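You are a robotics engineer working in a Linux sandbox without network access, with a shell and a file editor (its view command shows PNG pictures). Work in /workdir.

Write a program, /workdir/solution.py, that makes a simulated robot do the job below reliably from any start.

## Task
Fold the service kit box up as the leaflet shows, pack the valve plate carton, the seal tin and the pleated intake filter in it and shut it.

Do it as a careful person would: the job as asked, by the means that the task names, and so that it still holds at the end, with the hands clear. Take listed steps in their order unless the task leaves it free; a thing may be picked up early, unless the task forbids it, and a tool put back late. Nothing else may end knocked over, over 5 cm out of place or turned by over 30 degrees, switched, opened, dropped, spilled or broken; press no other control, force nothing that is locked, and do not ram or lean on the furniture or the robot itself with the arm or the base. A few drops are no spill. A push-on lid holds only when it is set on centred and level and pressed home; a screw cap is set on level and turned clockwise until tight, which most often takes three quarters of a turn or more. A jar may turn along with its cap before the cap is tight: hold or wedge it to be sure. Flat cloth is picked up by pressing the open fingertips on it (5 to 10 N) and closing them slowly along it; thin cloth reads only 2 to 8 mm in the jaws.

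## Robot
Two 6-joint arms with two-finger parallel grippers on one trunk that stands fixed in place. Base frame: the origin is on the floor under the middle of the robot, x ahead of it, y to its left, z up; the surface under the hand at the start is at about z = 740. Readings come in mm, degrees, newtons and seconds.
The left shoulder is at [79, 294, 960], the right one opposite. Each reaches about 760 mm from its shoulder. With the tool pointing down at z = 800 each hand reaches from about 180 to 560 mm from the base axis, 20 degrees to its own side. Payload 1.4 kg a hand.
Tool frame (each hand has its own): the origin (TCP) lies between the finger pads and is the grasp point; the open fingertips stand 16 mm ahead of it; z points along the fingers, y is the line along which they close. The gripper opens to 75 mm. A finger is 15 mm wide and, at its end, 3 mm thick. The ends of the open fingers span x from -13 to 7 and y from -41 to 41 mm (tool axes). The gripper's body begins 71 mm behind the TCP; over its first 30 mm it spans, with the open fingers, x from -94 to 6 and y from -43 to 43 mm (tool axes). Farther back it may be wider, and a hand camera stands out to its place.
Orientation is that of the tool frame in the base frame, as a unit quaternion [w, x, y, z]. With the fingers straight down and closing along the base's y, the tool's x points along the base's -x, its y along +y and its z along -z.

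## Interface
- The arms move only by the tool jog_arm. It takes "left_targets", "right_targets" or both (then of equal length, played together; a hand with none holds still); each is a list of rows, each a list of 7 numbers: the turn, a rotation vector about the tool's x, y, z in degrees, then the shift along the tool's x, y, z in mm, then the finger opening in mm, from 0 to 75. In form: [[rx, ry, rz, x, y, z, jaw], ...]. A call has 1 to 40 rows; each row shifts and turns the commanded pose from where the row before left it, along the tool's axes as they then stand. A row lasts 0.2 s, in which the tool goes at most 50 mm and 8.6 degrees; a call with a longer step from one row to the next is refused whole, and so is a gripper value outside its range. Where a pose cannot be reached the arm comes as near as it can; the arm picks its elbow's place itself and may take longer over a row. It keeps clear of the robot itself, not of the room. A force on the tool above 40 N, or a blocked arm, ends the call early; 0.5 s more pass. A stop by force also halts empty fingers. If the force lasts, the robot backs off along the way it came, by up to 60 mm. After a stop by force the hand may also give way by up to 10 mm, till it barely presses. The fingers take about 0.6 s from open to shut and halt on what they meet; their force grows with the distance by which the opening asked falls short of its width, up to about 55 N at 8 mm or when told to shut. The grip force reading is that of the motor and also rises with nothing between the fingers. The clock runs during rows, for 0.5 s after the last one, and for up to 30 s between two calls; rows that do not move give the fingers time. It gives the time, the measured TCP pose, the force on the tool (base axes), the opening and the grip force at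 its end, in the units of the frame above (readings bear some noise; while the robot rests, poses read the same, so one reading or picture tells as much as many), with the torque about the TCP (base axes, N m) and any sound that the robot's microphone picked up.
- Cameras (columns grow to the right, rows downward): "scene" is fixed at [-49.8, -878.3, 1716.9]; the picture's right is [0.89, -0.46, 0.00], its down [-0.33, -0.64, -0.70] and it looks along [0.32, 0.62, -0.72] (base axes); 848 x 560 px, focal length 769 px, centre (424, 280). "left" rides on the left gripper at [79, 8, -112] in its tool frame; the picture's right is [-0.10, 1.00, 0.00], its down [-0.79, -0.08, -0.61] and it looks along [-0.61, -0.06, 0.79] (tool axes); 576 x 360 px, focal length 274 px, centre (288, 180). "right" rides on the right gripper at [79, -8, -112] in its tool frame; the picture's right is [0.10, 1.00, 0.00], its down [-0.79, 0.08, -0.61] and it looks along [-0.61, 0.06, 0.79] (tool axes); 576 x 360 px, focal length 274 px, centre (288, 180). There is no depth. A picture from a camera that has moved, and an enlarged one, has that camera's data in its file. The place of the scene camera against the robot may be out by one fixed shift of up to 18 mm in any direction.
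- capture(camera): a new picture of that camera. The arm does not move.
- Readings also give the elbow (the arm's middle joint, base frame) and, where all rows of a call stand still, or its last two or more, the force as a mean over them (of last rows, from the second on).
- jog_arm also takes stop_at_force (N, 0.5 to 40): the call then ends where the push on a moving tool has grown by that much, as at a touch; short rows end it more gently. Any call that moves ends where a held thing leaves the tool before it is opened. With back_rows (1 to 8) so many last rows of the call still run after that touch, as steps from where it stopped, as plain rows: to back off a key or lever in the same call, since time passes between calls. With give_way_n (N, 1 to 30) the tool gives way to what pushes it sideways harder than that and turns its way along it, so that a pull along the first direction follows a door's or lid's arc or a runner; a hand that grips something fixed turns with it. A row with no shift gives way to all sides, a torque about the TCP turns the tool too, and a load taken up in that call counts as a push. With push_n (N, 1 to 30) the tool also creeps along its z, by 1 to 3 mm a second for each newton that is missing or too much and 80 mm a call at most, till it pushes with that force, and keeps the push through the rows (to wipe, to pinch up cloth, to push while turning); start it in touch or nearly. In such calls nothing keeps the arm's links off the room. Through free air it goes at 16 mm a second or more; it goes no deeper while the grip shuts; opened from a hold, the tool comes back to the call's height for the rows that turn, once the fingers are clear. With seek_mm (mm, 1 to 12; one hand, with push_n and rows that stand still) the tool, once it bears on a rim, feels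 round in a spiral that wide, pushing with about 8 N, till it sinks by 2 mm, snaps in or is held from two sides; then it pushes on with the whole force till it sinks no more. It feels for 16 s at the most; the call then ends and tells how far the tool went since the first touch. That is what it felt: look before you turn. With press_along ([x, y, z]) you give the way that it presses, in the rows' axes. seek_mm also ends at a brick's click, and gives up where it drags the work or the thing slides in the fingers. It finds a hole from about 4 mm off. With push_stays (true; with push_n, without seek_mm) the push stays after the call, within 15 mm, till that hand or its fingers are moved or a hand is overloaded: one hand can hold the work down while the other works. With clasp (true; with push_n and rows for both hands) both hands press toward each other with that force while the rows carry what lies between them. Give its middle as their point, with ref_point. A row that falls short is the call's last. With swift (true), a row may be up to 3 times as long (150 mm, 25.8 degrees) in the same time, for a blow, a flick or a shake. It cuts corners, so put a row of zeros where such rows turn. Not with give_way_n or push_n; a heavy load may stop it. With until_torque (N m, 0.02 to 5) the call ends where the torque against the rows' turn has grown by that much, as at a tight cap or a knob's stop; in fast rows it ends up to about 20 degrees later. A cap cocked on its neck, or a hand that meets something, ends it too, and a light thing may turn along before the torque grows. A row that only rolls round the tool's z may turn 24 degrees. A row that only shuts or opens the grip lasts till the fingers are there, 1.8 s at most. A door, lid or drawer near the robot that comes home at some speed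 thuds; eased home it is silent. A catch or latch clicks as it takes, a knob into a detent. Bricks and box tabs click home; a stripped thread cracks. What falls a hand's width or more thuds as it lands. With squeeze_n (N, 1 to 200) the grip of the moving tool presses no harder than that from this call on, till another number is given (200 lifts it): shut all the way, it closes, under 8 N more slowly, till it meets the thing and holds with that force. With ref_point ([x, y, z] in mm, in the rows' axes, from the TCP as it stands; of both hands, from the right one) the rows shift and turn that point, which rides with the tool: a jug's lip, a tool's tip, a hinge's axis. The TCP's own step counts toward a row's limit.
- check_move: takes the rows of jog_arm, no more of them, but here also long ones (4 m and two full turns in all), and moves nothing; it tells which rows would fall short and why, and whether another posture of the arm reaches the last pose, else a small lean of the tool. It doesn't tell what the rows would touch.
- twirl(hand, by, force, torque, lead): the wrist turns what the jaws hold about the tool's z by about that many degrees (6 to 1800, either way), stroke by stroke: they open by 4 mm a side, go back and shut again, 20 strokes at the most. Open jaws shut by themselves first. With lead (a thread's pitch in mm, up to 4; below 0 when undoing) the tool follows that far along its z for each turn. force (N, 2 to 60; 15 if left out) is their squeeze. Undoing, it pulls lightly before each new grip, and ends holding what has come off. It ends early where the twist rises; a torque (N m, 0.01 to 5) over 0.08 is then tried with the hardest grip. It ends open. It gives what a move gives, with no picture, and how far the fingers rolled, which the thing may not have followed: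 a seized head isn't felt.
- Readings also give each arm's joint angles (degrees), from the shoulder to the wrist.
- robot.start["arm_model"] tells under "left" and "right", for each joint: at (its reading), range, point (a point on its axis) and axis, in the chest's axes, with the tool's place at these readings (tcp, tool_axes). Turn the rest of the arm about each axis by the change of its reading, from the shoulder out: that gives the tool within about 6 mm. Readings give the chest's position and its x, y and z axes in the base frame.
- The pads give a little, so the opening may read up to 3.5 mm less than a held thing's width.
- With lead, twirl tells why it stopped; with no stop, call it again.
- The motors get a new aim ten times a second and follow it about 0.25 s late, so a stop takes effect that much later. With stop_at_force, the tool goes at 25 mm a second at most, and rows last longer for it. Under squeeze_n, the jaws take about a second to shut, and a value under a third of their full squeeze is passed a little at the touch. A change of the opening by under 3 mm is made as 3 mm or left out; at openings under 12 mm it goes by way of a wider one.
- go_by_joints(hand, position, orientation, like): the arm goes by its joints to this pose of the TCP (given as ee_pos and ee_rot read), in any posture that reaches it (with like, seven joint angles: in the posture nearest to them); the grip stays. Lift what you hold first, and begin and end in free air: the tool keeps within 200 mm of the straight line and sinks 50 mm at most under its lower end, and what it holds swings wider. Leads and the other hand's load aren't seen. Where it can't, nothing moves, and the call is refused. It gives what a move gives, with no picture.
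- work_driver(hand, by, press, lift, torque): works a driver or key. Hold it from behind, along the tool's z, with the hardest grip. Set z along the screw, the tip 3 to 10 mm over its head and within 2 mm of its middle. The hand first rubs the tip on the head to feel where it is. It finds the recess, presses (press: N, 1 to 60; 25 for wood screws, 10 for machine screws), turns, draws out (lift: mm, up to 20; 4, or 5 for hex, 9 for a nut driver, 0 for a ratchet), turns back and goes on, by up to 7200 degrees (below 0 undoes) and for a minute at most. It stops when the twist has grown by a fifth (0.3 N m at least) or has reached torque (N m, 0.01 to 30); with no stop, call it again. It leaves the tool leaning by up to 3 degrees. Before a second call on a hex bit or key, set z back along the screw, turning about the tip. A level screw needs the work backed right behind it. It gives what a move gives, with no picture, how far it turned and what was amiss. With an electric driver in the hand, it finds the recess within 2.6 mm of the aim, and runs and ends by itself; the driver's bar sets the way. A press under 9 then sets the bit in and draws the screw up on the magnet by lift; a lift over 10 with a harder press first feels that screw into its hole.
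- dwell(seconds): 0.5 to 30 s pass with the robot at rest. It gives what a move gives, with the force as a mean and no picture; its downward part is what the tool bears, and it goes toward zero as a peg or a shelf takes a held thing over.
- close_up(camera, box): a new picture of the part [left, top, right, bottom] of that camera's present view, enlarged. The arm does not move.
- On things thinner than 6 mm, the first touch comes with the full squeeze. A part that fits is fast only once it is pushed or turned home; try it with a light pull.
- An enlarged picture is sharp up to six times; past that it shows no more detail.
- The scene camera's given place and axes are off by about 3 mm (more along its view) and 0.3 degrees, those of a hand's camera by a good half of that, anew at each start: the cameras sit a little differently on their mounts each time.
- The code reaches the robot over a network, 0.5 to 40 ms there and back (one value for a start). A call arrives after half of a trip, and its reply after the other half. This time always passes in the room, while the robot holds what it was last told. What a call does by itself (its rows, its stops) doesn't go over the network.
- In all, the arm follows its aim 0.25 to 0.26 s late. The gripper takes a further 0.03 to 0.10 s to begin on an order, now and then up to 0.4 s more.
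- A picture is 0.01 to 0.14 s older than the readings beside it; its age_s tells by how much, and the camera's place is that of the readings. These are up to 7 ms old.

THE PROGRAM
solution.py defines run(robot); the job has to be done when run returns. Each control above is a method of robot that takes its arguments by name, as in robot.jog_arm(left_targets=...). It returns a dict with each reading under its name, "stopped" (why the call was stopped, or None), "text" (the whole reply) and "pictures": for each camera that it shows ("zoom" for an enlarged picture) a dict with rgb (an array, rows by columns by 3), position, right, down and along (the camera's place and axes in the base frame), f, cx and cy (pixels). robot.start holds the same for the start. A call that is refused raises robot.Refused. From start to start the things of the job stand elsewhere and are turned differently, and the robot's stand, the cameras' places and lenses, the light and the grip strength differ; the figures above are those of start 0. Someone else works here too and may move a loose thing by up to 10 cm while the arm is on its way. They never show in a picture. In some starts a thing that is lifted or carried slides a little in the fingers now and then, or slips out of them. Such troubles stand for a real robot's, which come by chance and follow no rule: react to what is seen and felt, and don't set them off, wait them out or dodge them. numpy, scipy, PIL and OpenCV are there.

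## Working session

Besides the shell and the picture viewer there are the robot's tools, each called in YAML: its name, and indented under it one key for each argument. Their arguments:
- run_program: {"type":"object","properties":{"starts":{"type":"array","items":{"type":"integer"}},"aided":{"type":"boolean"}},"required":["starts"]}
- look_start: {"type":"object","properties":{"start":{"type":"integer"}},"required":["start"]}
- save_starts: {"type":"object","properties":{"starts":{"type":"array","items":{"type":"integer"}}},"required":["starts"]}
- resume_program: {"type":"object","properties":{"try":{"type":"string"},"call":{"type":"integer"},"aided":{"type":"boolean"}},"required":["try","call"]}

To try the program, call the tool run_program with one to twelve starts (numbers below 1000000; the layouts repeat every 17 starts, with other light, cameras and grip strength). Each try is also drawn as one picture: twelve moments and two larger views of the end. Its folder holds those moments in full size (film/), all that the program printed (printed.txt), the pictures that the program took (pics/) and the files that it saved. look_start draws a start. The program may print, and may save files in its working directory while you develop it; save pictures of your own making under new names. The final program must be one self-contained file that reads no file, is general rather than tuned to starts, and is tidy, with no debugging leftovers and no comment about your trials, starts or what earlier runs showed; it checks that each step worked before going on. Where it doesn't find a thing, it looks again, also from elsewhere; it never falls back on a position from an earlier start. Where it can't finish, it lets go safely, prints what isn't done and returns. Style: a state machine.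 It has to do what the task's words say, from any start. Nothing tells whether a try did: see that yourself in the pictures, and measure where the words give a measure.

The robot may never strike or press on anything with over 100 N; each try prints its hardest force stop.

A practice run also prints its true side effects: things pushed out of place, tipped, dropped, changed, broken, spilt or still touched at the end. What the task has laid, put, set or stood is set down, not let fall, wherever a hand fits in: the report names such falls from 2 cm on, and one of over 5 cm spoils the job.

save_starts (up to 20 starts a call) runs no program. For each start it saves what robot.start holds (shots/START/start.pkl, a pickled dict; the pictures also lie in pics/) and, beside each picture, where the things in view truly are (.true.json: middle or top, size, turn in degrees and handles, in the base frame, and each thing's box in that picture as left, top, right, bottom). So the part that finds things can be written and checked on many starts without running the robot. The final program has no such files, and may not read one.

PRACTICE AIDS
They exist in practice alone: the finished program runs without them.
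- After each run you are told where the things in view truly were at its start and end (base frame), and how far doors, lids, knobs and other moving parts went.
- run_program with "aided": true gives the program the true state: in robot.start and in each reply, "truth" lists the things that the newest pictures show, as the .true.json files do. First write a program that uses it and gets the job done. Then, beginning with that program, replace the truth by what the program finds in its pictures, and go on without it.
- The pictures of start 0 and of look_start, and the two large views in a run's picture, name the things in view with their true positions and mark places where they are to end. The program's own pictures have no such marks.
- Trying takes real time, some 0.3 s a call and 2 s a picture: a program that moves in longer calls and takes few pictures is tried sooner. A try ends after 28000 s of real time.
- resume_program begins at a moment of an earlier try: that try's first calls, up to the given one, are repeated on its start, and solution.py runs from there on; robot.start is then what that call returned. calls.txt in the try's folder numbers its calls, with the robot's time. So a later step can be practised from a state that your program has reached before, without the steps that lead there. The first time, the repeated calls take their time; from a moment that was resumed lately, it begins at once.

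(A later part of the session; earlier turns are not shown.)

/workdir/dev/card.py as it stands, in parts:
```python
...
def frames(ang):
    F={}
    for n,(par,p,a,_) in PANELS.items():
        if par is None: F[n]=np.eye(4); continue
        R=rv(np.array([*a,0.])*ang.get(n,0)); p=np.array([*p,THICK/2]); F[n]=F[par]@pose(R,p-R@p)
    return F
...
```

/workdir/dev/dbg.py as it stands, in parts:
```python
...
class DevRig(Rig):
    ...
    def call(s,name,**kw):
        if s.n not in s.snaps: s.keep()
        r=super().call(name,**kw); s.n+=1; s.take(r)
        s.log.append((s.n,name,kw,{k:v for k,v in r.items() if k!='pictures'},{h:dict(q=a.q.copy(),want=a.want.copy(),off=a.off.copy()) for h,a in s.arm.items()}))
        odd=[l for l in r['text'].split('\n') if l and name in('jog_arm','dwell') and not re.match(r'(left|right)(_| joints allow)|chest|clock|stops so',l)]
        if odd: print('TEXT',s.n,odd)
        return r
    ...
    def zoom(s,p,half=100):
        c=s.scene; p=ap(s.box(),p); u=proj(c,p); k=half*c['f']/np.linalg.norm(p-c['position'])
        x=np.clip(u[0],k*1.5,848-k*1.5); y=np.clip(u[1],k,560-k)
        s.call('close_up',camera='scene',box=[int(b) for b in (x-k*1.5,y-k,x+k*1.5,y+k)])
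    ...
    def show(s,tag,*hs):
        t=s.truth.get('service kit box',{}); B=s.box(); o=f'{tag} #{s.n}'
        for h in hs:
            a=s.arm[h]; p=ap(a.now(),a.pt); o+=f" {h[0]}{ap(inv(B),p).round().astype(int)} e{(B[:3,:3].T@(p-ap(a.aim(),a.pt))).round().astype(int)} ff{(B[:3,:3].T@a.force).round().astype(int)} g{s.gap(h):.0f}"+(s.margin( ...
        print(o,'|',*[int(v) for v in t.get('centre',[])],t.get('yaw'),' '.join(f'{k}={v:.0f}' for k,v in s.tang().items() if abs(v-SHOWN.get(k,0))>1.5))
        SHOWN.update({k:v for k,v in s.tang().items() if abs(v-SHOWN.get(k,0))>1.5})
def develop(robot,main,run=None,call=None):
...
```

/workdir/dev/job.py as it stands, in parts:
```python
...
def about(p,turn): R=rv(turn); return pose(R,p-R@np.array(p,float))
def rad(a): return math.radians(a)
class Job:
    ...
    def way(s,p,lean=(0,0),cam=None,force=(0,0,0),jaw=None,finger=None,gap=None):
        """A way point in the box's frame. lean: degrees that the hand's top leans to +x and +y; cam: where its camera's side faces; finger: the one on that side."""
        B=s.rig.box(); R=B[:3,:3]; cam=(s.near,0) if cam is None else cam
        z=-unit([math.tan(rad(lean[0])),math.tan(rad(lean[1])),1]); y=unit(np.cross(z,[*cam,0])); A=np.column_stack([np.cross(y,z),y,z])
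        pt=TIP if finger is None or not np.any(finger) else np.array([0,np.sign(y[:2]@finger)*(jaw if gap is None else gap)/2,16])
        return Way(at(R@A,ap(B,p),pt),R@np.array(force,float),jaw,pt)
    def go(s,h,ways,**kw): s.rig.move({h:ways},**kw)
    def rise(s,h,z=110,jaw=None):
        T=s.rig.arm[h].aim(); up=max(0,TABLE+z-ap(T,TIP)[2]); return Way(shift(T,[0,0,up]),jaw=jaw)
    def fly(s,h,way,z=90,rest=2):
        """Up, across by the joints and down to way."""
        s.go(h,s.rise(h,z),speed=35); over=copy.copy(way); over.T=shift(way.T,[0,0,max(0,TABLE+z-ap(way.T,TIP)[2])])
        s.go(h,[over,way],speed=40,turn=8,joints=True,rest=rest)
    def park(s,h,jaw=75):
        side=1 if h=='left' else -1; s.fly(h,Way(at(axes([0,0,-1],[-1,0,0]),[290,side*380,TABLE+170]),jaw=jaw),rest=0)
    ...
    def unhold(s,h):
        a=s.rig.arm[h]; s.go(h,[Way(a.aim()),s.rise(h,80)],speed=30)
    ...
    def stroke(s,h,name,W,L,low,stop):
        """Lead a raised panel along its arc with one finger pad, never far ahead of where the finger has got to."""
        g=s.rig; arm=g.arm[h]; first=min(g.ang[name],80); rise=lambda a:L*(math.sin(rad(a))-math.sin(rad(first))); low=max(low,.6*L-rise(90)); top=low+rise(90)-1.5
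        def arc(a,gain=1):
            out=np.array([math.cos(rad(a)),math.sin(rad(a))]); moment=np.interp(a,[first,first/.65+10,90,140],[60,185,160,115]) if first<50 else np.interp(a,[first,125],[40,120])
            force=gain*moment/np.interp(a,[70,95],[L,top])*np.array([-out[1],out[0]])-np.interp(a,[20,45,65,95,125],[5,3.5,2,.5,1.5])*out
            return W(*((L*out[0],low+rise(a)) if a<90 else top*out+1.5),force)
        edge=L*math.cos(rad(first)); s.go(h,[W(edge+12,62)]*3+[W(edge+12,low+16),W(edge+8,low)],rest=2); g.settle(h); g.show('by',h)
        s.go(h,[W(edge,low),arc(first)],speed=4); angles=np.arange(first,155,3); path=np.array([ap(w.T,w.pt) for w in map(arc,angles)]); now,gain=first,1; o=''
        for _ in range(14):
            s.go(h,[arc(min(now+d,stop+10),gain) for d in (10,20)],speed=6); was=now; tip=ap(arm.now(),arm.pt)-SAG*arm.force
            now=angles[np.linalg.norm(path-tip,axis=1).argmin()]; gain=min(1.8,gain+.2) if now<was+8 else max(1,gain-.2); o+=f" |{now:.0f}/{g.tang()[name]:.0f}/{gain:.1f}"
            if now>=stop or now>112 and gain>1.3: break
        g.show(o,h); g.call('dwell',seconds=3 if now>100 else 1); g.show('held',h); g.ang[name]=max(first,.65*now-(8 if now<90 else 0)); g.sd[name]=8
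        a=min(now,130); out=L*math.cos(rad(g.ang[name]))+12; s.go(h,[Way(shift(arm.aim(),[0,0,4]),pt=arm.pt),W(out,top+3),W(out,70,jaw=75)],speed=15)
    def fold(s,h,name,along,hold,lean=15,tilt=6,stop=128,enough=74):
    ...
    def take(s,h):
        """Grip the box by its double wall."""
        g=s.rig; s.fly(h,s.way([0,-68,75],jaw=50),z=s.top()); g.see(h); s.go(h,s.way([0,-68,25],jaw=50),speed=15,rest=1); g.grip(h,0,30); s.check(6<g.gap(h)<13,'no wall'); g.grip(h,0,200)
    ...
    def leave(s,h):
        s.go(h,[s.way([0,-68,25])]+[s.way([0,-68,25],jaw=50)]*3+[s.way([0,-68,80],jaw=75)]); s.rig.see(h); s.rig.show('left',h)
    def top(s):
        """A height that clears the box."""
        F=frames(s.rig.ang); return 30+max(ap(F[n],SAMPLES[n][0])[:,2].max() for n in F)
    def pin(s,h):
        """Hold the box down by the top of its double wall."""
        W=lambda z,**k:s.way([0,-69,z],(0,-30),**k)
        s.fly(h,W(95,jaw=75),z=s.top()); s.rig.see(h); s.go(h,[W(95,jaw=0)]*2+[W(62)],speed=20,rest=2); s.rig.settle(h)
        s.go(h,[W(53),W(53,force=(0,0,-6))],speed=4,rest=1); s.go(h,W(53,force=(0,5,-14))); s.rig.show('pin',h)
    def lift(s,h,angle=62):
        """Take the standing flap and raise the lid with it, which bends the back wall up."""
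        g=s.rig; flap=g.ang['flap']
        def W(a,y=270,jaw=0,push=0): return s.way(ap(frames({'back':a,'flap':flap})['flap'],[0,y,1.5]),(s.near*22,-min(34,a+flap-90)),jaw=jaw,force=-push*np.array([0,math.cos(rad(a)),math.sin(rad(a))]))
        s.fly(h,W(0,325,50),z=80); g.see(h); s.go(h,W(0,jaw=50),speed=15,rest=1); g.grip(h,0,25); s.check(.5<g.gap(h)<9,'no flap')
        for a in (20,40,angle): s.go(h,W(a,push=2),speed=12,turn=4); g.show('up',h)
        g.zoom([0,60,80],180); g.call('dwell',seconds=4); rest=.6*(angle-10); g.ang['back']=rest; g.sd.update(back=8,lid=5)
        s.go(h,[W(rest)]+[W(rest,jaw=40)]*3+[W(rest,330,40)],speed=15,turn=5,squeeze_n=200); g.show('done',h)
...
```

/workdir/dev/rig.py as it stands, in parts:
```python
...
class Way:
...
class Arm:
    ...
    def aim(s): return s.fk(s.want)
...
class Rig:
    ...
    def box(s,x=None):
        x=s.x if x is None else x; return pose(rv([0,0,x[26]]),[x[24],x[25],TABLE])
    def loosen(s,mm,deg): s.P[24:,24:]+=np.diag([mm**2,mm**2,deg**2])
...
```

resume_program:
  try: "059_start6"
  call: 424
  aided: true

```text
start 6: the program ran to its end; ended at 753 s after 100 calls; force stops 0; side effects: none; picture: runs/060_start6/film.png
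truly, at the start (base frame, mm): service kit box middle [384.0, -87.0, 741.0], turned 168.0 degrees; valve plate carton middle [414.0, -471.0, 749.0], turned 103.0 degrees; service kit box inside top [383.0, -89.0, 743.0], turned 168.0 degrees; seal tin middle [338.0, 272.0, 750.0], turned 96.0 degrees; pleated intake filter middle [457.0, 211.0, 751.0], turned 125.0 degrees; service kit box lid middle [345.0, -270.0, 741.0], turned to 0.0 degrees (shut 90.0, open 0.0); service kit box back wall middle [364.0, -181.0, 741.0], turned to -0.0 degrees (shut 90.0, open 0.0); service kit box right front ear middle [295.0, 31.0, 741.0], turned to -0.0 degrees (shut 90.0, open 0.0); service kit box right lid wing middle [247.0, -252.0, 741.0], turned to 0.0 degrees (shut 90.0, open 0.0); service kit box right back ear middle [256.0, -158.0, 741.0], turned to 0.0 degrees (shut 90.0, open 0.0); service kit box inner wall middle [414.0, 60.0, 741.0], turned to 0.0 degrees (shut 90.0, open 0.0); service kit box wall top middle [409.0, 33.0, 741.0], turned to -0.0 degrees (shut 90.0, open 0.0); service kit box lid flap middle [328.0, -354.0, 741.0], turned to 0.0 degrees (shut 90.0, open 0.0); service kit box left lid wing middle [443.0, -293.0, 741.0], turned to 0.0 degrees (shut 90.0, open 0.0); service kit box front wall middle [403.0, 7.0, 741.0], turned to -0.0 degrees (shut 90.0, open 0.0); service kit box left back ear middle [472.0, -203.0, 741.0], turned to 0.0 degrees (shut 90.0, open 0.0)
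truly, at the end (base frame, mm): service kit box middle [371.0, 24.0, 742.0], turned 177.0 degrees; valve plate carton middle [414.0, -471.0, 749.0], turned 103.0 degrees; service kit box inside top [371.0, 23.0, 743.0], turned 177.0 degrees; seal tin middle [338.0, 272.0, 750.0], turned 96.0 degrees; pleated intake filter middle [457.0, 211.0, 751.0], turned 125.0 degrees; service kit box wall top middle [375.0, 93.0, 790.0], turned to 84.1 degrees (shut 90.0, open 0.0); service kit box front wall middle [375.0, 96.0, 766.0], turned to 89.4 degrees (shut 90.0, open 0.0); service kit box inner wall middle [375.0, 89.0, 767.0], turned to 95.0 degrees (shut 90.0, open 0.0); service kit box left front ear middle [433.0, 90.0, 766.0], turned to 89.6 degrees (shut 90.0, open 0.0); service kit box left side middle [458.0, 20.0, 766.0], turned to 89.0 degrees (shut 90.0, open 0.0); service kit box right side middle [285.0, 29.0, 766.0], turned to 89.0 degrees (shut 90.0, open 0.0); service kit box right back ear middle [307.0, -46.0, 766.0], turned to 77.3 degrees (shut 90.0, open 0.0); service kit box left back ear middle [428.0, -55.0, 766.0], turned to 73.3 degrees (shut 90.0, open 0.0); service kit box back wall middle [366.0, -71.0, 741.0], turned to -0.0 degrees (shut 90.0, open 0.0); service kit box lid middle [362.0, -149.0, 781.0], turned to 36.2 degrees (shut 90.0, open 0.0); service kit box left lid wing middle [448.0, -145.0, 797.0], turned to 77.9 degrees (shut 90.0, open 0.0)
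truly, parts that move: service kit box lid turns from 90 (shut) to 0 (open) degrees: 0 at the start, 0 to 69.9 on the way, 36.2 at the end; service kit box back wall turns from 90 (shut) to 0 (open) degrees: -0 at the start, -0.1 to 11.6 on the way, -0 at the end; service kit box right front ear turns from 90 (shut) to 0 (open) degrees: -0 at the start, -0 to -0 on the way, -0 at the end; service kit box right lid wing turns from 90 (shut) to 0 (open) degrees: 0 at the start, 0 to 137.2 on the way, 79.7 at the end; service kit box right back ear turns from 90 (shut) to 0 (open) degrees: 0 at the start, 0 to 77.5 on the way, 77.3 at the end; service kit box inner wall turns from 90 (shut) to 0 (open) degrees: 0 at the start, 0 to 95.3 on the way, 95 at the end; service kit box wall top turns from 90 (shut) to 0 (open) degrees: -0 at the start, -0 to 84.1 on the way, 84.1 at the end; service kit box lid flap turns from 90 (shut) to 0 (open) degrees: 0 at the start, 0 to 144.8 on the way, 80.8 at the end
|97/90/1.8 |97/90/1.8 |97/90/1.8 |97/90/1.8 |100/90/1.8 |100/90/1.8 #460 r[-76 217  11] e[ -4   5 -10] ff[ 8  0 -6] g37 | 374 29 741 178.0 wing-=90
held #461 r[-76 217  11] e[ -4   5 -10] ff[ 8  0 -6] g37 | 374 29 741 178.0 
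seen 57 #463 r[-118  212   69] e[-5  4 -1] ff[0 0 0] g74 | 374 29 741 178.0 wing-=52
by #467 r[-111  213   18] e[1 1 1] ff[0 0 0] g35 | 374 29 741 178.0 
 |78/76/1.0 |87/87/1.0 |87/88/1.2 |87/89/1.4 |87/92/1.6 |96/99/1.4 |105/108/1.2 |105/109/1.4 |108/113/1.6 |120/135/1.4 #478 r[-68 209  17] e[ 1 -3 -2] ff[ 6  0 -6] g36 | 374 29 741 178.0 wing-=135
held #479 r[-67 210  17] e[ 3 -2 -3] ff[ 6  0 -6] g36 | 374 29 741 178.0 wing-=140
seen 81 #481 r[-106  209   71] e[-4 -3  2] ff[0 0 0] g75 | 374 29 741 178.0 wing-=78
pin #490 l[  4 -69  46] e[ 4  0 -7] ff[  0   5 -14] g0 | 374 29 741 178.0 
up #496 r[  1 241  77] e[ 1  2 -4] ff[ 0 -2 -1] g2 | 374 29 742 179.0 back=11 lid=13 flap=77
up #497 r[  0 200 128] e[ 0 -1 -5] ff[ 0 -2 -1] g2 | 374 28 741 179.0 lid=40 flap=69
up #498 r[  0 137 162] e[  0  -5 -10] ff[ 0 -1 -2] g2 | 374 28 743 179.0 lid=69 flap=42
done #501 r[ -3 193 169] e[-3 -5  2] ff[0 0 0] g40 | 371 25 741 177.0 lid=34 flap=66
under #504 r[ -1 218  56] e[-1  3  1] ff[0 0 0] g0 | 371 25 741 177.0 back=-0
lid 60 #505 r[ -2 145 133] e[-2 -5  3] ff[ 0 -2  0] g0 | 371 25 742 177.0 back=11 lid=70
lid 90 #506 r[ -3  67 152] e[-3 -8  0] ff[ 0 -2 -1] g0 | 371 25 741 177.0 lid=36 flap=81
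lid 110 #507 r[  2  37 142] e[ 2 -3 -5] ff[ 0 -2 -2] g0 | 371 25 741 177.0 back=-0
lid 130 #508 r[  4   9 121] e[ 4  1 -9] ff[ 0 -1 -2] g0 | 371 25 741 177.0 
lid 145 #509 r[ 5 -3 99] e[  5   7 -12] ff[ 0  0 -2] g0 | 371 25 741 177.0 
lid 155 #512 r[  3 -13  85] e[  3   7 -11] ff[ 0  0 -2] g0 l[  2 -99  78] e[ 2  1 -4] ff[0 0 0] g0 | 371 24 742 177.0 
flap #513 r[  2 -14  85] e[  2   6 -11] ff[ 0  0 -2] g0 l[ -1 -50  78] e[-1  6  0] ff[0 3 0] g0 | 371 24 742 177.0 
in #515 r[  0 -19  66] e[  0   8 -12] ff[ 0  0 -2] g0 l[  1 -53  63] e[1 9 0] ff[0 2 0] g0 | 371 24 742 177.0 
away #516 r[  1 -19  66] e[  1   8 -12] ff[ 0  0 -2] g0 l[  1 -98  70] e[ 1  2 -5] ff[0 0 0] g0 | 371 24 742 177.0 
lid 173 #517 r[  0 -27  57] e[ 0  2 -8] ff[ 0 -1 -3] g0 | 371 24 742 177.0 
lid 180 #518 r[  4 -25  37] e[  4   6 -16] ff[ 0 -2 -5] g0 | 371 24 742 177.0 
lid 180 #519 r[ 13 -16  12] e[ 13  15 -41] ff[  0  -4 -12] g0 | 371 24 742 177.0 
off #522 r[ -4 -35 118] e[-4 -4 -2] ff[0 0 0] g0 | 371 24 742 177.0 
later #523 r[ -2 -33 118] e[-2 -2 -2] ff[0 0 0] g0 | 371 24 742 177.0
```

```bash
cd /workdir; cp dev/job.py bak/job_060.py
python - <<'E'
s=open('dev/job.py').read()
a=s.index('        def arc(a,gain=1):'); b=s.index('        edge=L*math.cos(rad(first))')
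s=s[:a]+'''        def arc(a,gain=1,now=None):
            b=a if now is None else min(a,now+8); out=np.array([math.cos(rad(b)),math.sin(rad(b))]); moment=np.interp(a,[90,140],[190,125])*np.interp(a,[first,first/.65+5],[.3,1])
            force=gain*moment/np.interp(a,[70,92],[L,top])*np.array([-out[1],out[0]])-np.interp(b,[20,45,65,85,110,130],[5,3.5,2,0,0,1.5])*out
            return W(*((L*math.cos(rad(a)),low+rise(a)) if a<90 else (top*math.cos(rad(a))+1.5,top*math.sin(rad(a))+1.5+max(0,a-140)/8)),force)
'''+s[b:]
s=s.replace("angles=np.arange(first,155,3)","angles=np.arange(first,182,3)").replace("arc(min(now+d,stop+10),gain) for d","arc(min(now+d,stop+10,180),gain,now) for d").replace("now>112 and gain>1.3","now>stop-16 and gain>1.3")
a=s.index('    def lift(')
s=s[:a]+'''    def tip(s,h,angle=58):
        """Tip the box over backwards, so that the table bends the back wall up."""
        g=s.rig; s.take(h); B=g.box(); W=lambda a:Way(B@about([0,71.6,1.5],[-a,0,0])@inv(B)@s.way([0,-68,25]).T,force=(0,0,-a/15))
        s.go(h,[W(a) for a in np.linspace(0,angle,5)[1:]],speed=15,turn=5,rest=2); g.show('tipped',h); g.call('dwell',seconds=5)
        g.ang['back']=.6*(angle-10); g.sd.update(back=6,lid=4); g.loosen(4,2); s.go(h,[W(a) for a in np.linspace(angle,0,5)[1:]],speed=18,turn=6,rest=1); s.leave(h)
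    def shut(s):
        g=s.rig; h,o=s.rear,s.front
        def W(back,lid,d,lean,push=0,drag=0,off=0):
            F=frames({'back':back,'lid':lid})['lid']
            return s.way(ap(F,[0,119.7+d,-2-off]),(0,lean),jaw=0,force=F[:3,:3]@[0,drag,push])
        s.fly(h,s.way([0,300,50],(0,60),jaw=0),z=s.top()); s.go(h,W(g.ang['back'],0,110,60,off=22),speed=15,rest=1); g.show('under',h)
        for k in ((45,10,70,58,2,-1),(58,15,40,54,4,-2),(72,15,26,48,6,-1),(86,18,22,42,8,1),(88,35,22,36,8,3),(88,50,25,30,7,3),(88,62,40,26,6,3),(88,72,60,22,5,2),(88,82,80,20,5,2),(88,92,100,15,10,2)):
            s.go(h,W(*k),speed=7,turn=4,rest=1); g.show(f'{k[:2]}',h)
            if k[1] in(50,72): g.zoom([0,0,60],120)
        g.zoom([0,-10,40],110); g.call('dwell',seconds=3); s.go(h,[Way(g.arm[h].aim()),s.rise(h,120)]); g.show('off',h); s.go(o,[Way(g.arm[o].aim()),s.rise(o,120)]); g.call('dwell',seconds=5); g.show('later',h); g.zoom([0,-10,40],110)
'''
s=s.replace("W=lambda z,**k:s.way([0,-69,z],(0,-30),**k)","W=lambda z,**k:s.way([0,-71,z],(0,-40),**k)").replace("force=(0,5,-14)","force=(0,7,-14)")
open('dev/job.py','w').write(s)
E
cat > solution.py <<'E'
import sys; sys.path.insert(0,'/workdir/dev')
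from dbg import *
def run(robot): develop(robot,main,'060',481)
def main(j,g):
    j.fold('right','flap',0,None,lean=0,tilt=18,stop=172,enough=95); j.unhold('left'); j.park('left')
    j.tip('right'); j.park('right'); j.pin('left'); j.shut()
E
python dev/dry.py 6
```

```text
TROUBLE the right hand cannot reach [369. 102. 837.]
dry time 26 calls 497
```

```bash
cd /workdir; sed -i "s/j.unhold('left'); j.park('left')/j.unhold('left'); j.park('right')\n    j.take('left'); j.carry('left',(380,-20,180)); j.leave('left'); j.park('left')/" solution.py; python dev/dry.py 6
```

```text
TROUBLE the right hand cannot reach [ 380. -334.  891.]
dry time 73 calls 525
```

```bash
cd /workdir; python - <<'E'
s=open('dev/job.py').read()
s=s.replace("-2-off]),(0,lean),jaw=0","-2-off]),(s.near*lean/2,lean),jaw=0").replace("s.way([0,300,50],(0,60),jaw=0)","s.way([0,290,50],(s.near*30,60),jaw=0)")
open('dev/job.py','w').write(s)
E
python dev/dry.py 6
```

```text
dry time 105 calls 545
```

resume_program:
  try: "060_start6"
  call: 481
  aided: true

```text
start 6: the program ran to its end; ended at 793 s after 72 calls; force stops 0; side effects: none; picture: runs/061_start6/film.png
truly, at the start (base frame, mm): service kit box middle [384.0, -87.0, 741.0], turned 168.0 degrees; valve plate carton middle [414.0, -471.0, 749.0], turned 103.0 degrees; service kit box inside top [383.0, -89.0, 743.0], turned 168.0 degrees; seal tin middle [338.0, 272.0, 750.0], turned 96.0 degrees; pleated intake filter middle [457.0, 211.0, 751.0], turned 125.0 degrees; service kit box lid middle [345.0, -270.0, 741.0], turned to 0.0 degrees (shut 90.0, open 0.0); service kit box back wall middle [364.0, -181.0, 741.0], turned to -0.0 degrees (shut 90.0, open 0.0); service kit box right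 front ear middle [295.0, 31.0, 741.0], turned to -0.0 degrees (shut 90.0, open 0.0); service kit box right lid wing middle [247.0, -252.0, 741.0], turned to 0.0 degrees (shut 90.0, open 0.0); service kit box right back ear middle [256.0, -158.0, 741.0], turned to 0.0 degrees (shut 90.0, open 0.0); service kit box inner wall middle [414.0, 60.0, 741.0], turned to 0.0 degrees (shut 90.0, open 0.0); service kit box wall top middle [409.0, 33.0, 741.0], turned to -0.0 degrees (shut 90.0, open 0.0); service kit box lid flap middle [328.0, -354.0, 741.0], turned to 0.0 degrees (shut 90.0, open 0.0); service kit box left lid wing middle [443.0, -293.0, 741.0], turned to 0.0 degrees (shut 90.0, open 0.0); service kit box front wall middle [403.0, 7.0, 741.0], turned to -0.0 degrees (shut 90.0, open 0.0); service kit box left back ear middle [472.0, -203.0, 741.0], turned to 0.0 degrees (shut 90.0, open 0.0)
truly, at the end (base frame, mm): service kit box middle [397.0, 22.0, 813.0], turned -179.0 degrees; valve plate carton middle [414.0, -471.0, 749.0], turned 103.0 degrees; service kit box inside top [397.0, 24.0, 815.0], turned -179.0 degrees; seal tin middle [338.0, 272.0, 750.0], turned 96.0 degrees; pleated intake filter middle [457.0, 211.0, 751.0], turned 125.0 degrees; service kit box back wall middle [397.0, 23.0, 909.0], turned to 4.9 degrees (shut 90.0, open 0.0); service kit box right back ear middle [336.0, 45.0, 887.0], turned to 77.6 degrees (shut 90.0, open 0.0); service kit box left back ear middle [458.0, 47.0, 888.0], turned to 76.9 degrees (shut 90.0, open 0.0); service kit box right side middle [310.0, 45.0, 813.0], turned to 88.8 degrees (shut 90.0, open 0.0); service kit box left side middle [484.0, 48.0, 813.0], turned to 88.7 degrees (shut 90.0, open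 0.0); service kit box inner wall middle [397.0, 48.0, 749.0], turned to 98.8 degrees (shut 90.0, open 0.0); service kit box wall top middle [396.0, 71.0, 745.0], turned to 80.2 degrees (shut 90.0, open 0.0); service kit box front wall middle [397.0, 47.0, 741.0], turned to 89.5 degrees (shut 90.0, open 0.0); service kit box lid middle [397.0, 46.0, 996.0], turned to 13.7 degrees (shut 90.0, open 0.0); service kit box right front ear middle [339.0, 46.0, 745.0], turned to 89.6 degrees (shut 90.0, open 0.0); service kit box left front ear middle [455.0, 49.0, 745.0], turned to 89.6 degrees (shut 90.0, open 0.0)
truly, parts that move: service kit box lid turns from 90 (shut) to 0 (open) degrees: 0 at the start, 0 to 35.7 on the way, 13.7 at the end; service kit box back wall turns from 90 (shut) to 0 (open) degrees: -0 at the start, -0.5 to 19.4 on the way, 4.9 at the end; service kit box right front ear turns from 90 (shut) to 0 (open) degrees: -0 at the start, -0 to 89.6 on the way, 89.6 at the end; service kit box right lid wing turns from 90 (shut) to 0 (open) degrees: 0 at the start, 0 to 79.8 on the way, 79.7 at the end; service kit box right back ear turns from 90 (shut) to 0 (open) degrees: 0 at the start, 0 to 78.5 on the way, 77.6 at the end; service kit box inner wall turns from 90 (shut) to 0 (open) degrees: 0 at the start, 0 to 100.5 on the way, 98.8 at the end; service kit box wall top turns from 90 (shut) to 0 (open) degrees: -0 at the start, -0 to 86.7 on the way, 80.2 at the end; service kit box lid flap turns from 90 (shut) to 0 (open) degrees: 0 at the start, 0 to 172 on the way, 101.6 at the end
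seen 70 #484 r[  3 300  66] e[0 1 0] ff[0 0 0] g75 | 374 28 741 178.0 front=89 top=84 inner=95 flap=83 side+=89 side-=89 fear+=90 fear-=90 bear+=77 bear-=73 wing+=80 wing-=78
by #486 r[ -1 275  22] e[-1  0  0] ff[0 0 0] g36 | 374 28 741 178.0 
 |100/115/1.0 |130/142/1.0 |151/159/1.0 |169/172/1.0 |169/172/1.2 |169/172/1.4 #493 r[ -2 229   7] e[-2 -2  0] ff[ 0  1 -6] g36 | 374 28 741 178.0 flap=172
held #494 r[ -3 229   7] e[-3 -2  0] ff[ 0  1 -6] g36 | 374 28 741 178.0 
seen 111 #496 r[ -6 249  69] e[-6  0  0] ff[0 0 0] g75 | 374 28 741 178.0 flap=102
there #506 l[  2 -71  19] e[ 2 -3 -6] ff[0 0 0] g9 | 387 -17 742 179.0 
left #508 l[ -1 -61  72] e[-2  0 -7] ff[0 0 0] g75 | 387 -17 741 179.0 
tipped #517 r[  2  19 147] e[ 2  1 15] ff[ 0  0 -4] g10 | 387 -67 824 178.0 top=87 back=14 lid=36
left #521 r[ -7 -66  78] e[-6 -1 -2] ff[0 0 0] g75 | 395 -16 741 179.0 top=80 inner=99 back=4 lid=13 bear-=77
pin #532 l[ 18 -79  14] e[ 18  -8 -39] ff[  0   7 -14] g0 | 395 -16 741 179.0 
under #535 r[ -1 235  14] e[-1  4 -1] ff[0 0 0] g0 | 395 -16 741 179.0 
(45, 10) #536 r[  1 147  95] e[ 1 -2  4] ff[ 0 -2  0] g0 | 397 -7 761 180.0 back=9 lid=20
(58, 15) #537 r[  4 106  83] e[ 4 -6  4] ff[ 0 -4 -1] g0 | 398 -5 771 180.0 
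(72, 15) #538 r[ 2 78 83] e[  2 -13  10] ff[ 0 -6 -1] g0 | 398 -7 780 180.0 lid=18
(86, 18) #539 r[ 1 50 88] e[  1 -23  17] ff[ 0 -8 -1] g0 | 397 -6 791 179.0 
(88, 35) #540 r[ 2 38 85] e[  2 -26  15] ff[ 0 -8 -2] g0 | 397 -4 800 179.0 lid=17
(88, 50) #541 r[ 0 34 79] e[  0 -23  10] ff[ 0 -7 -3] g0 | 399 -2 805 179.0 back=7 lid=15
(88, 62) #543 r[-1 25 77] e[ -1 -16   4] ff[ 0 -6 -4] g0 | 402 1 811 -178.0 
(88, 72) #544 r[ 1 10 71] e[ 1 -8 -3] ff[ 0 -4 -4] g0 | 405 6 815 -177.0 
(88, 82) #546 r[ 1 -9 60] e[ 1 -4 -7] ff[ 0 -3 -5] g0 | 399 19 813 -178.0 
(88, 92) #547 r[  9 -14  26] e[  9  13 -27] ff[  0  -2 -10] g0 | 398 22 814 -178.0 back=5
off #550 r[ -8 -27 120] e[-8  0  0] ff[0 0 0] g0 | 397 23 813 -179.0 
later #552 r[ -5 -25 120] e[-5  2  0] ff[0 0 0] g0 | 397 22 813 -179.0
```

```bash
cd /workdir; ls; wc -l dev/*.py
```

```text
bak
dev
mont.py
pics
runs
shots
solution.py
start0
v
  118 dev/card.py
  151 dev/core.py
   66 dev/dbg.py
   42 dev/dry.py
    8 dev/jl.py
  176 dev/job.py
    9 dev/lg.py
  107 dev/lib.py
   29 dev/off.py
  141 dev/rig.py
    8 dev/t1.py
   14 dev/t2.py
   15 dev/t3.py
   18 dev/t4.py
   21 dev/t5.py
  923 total
```

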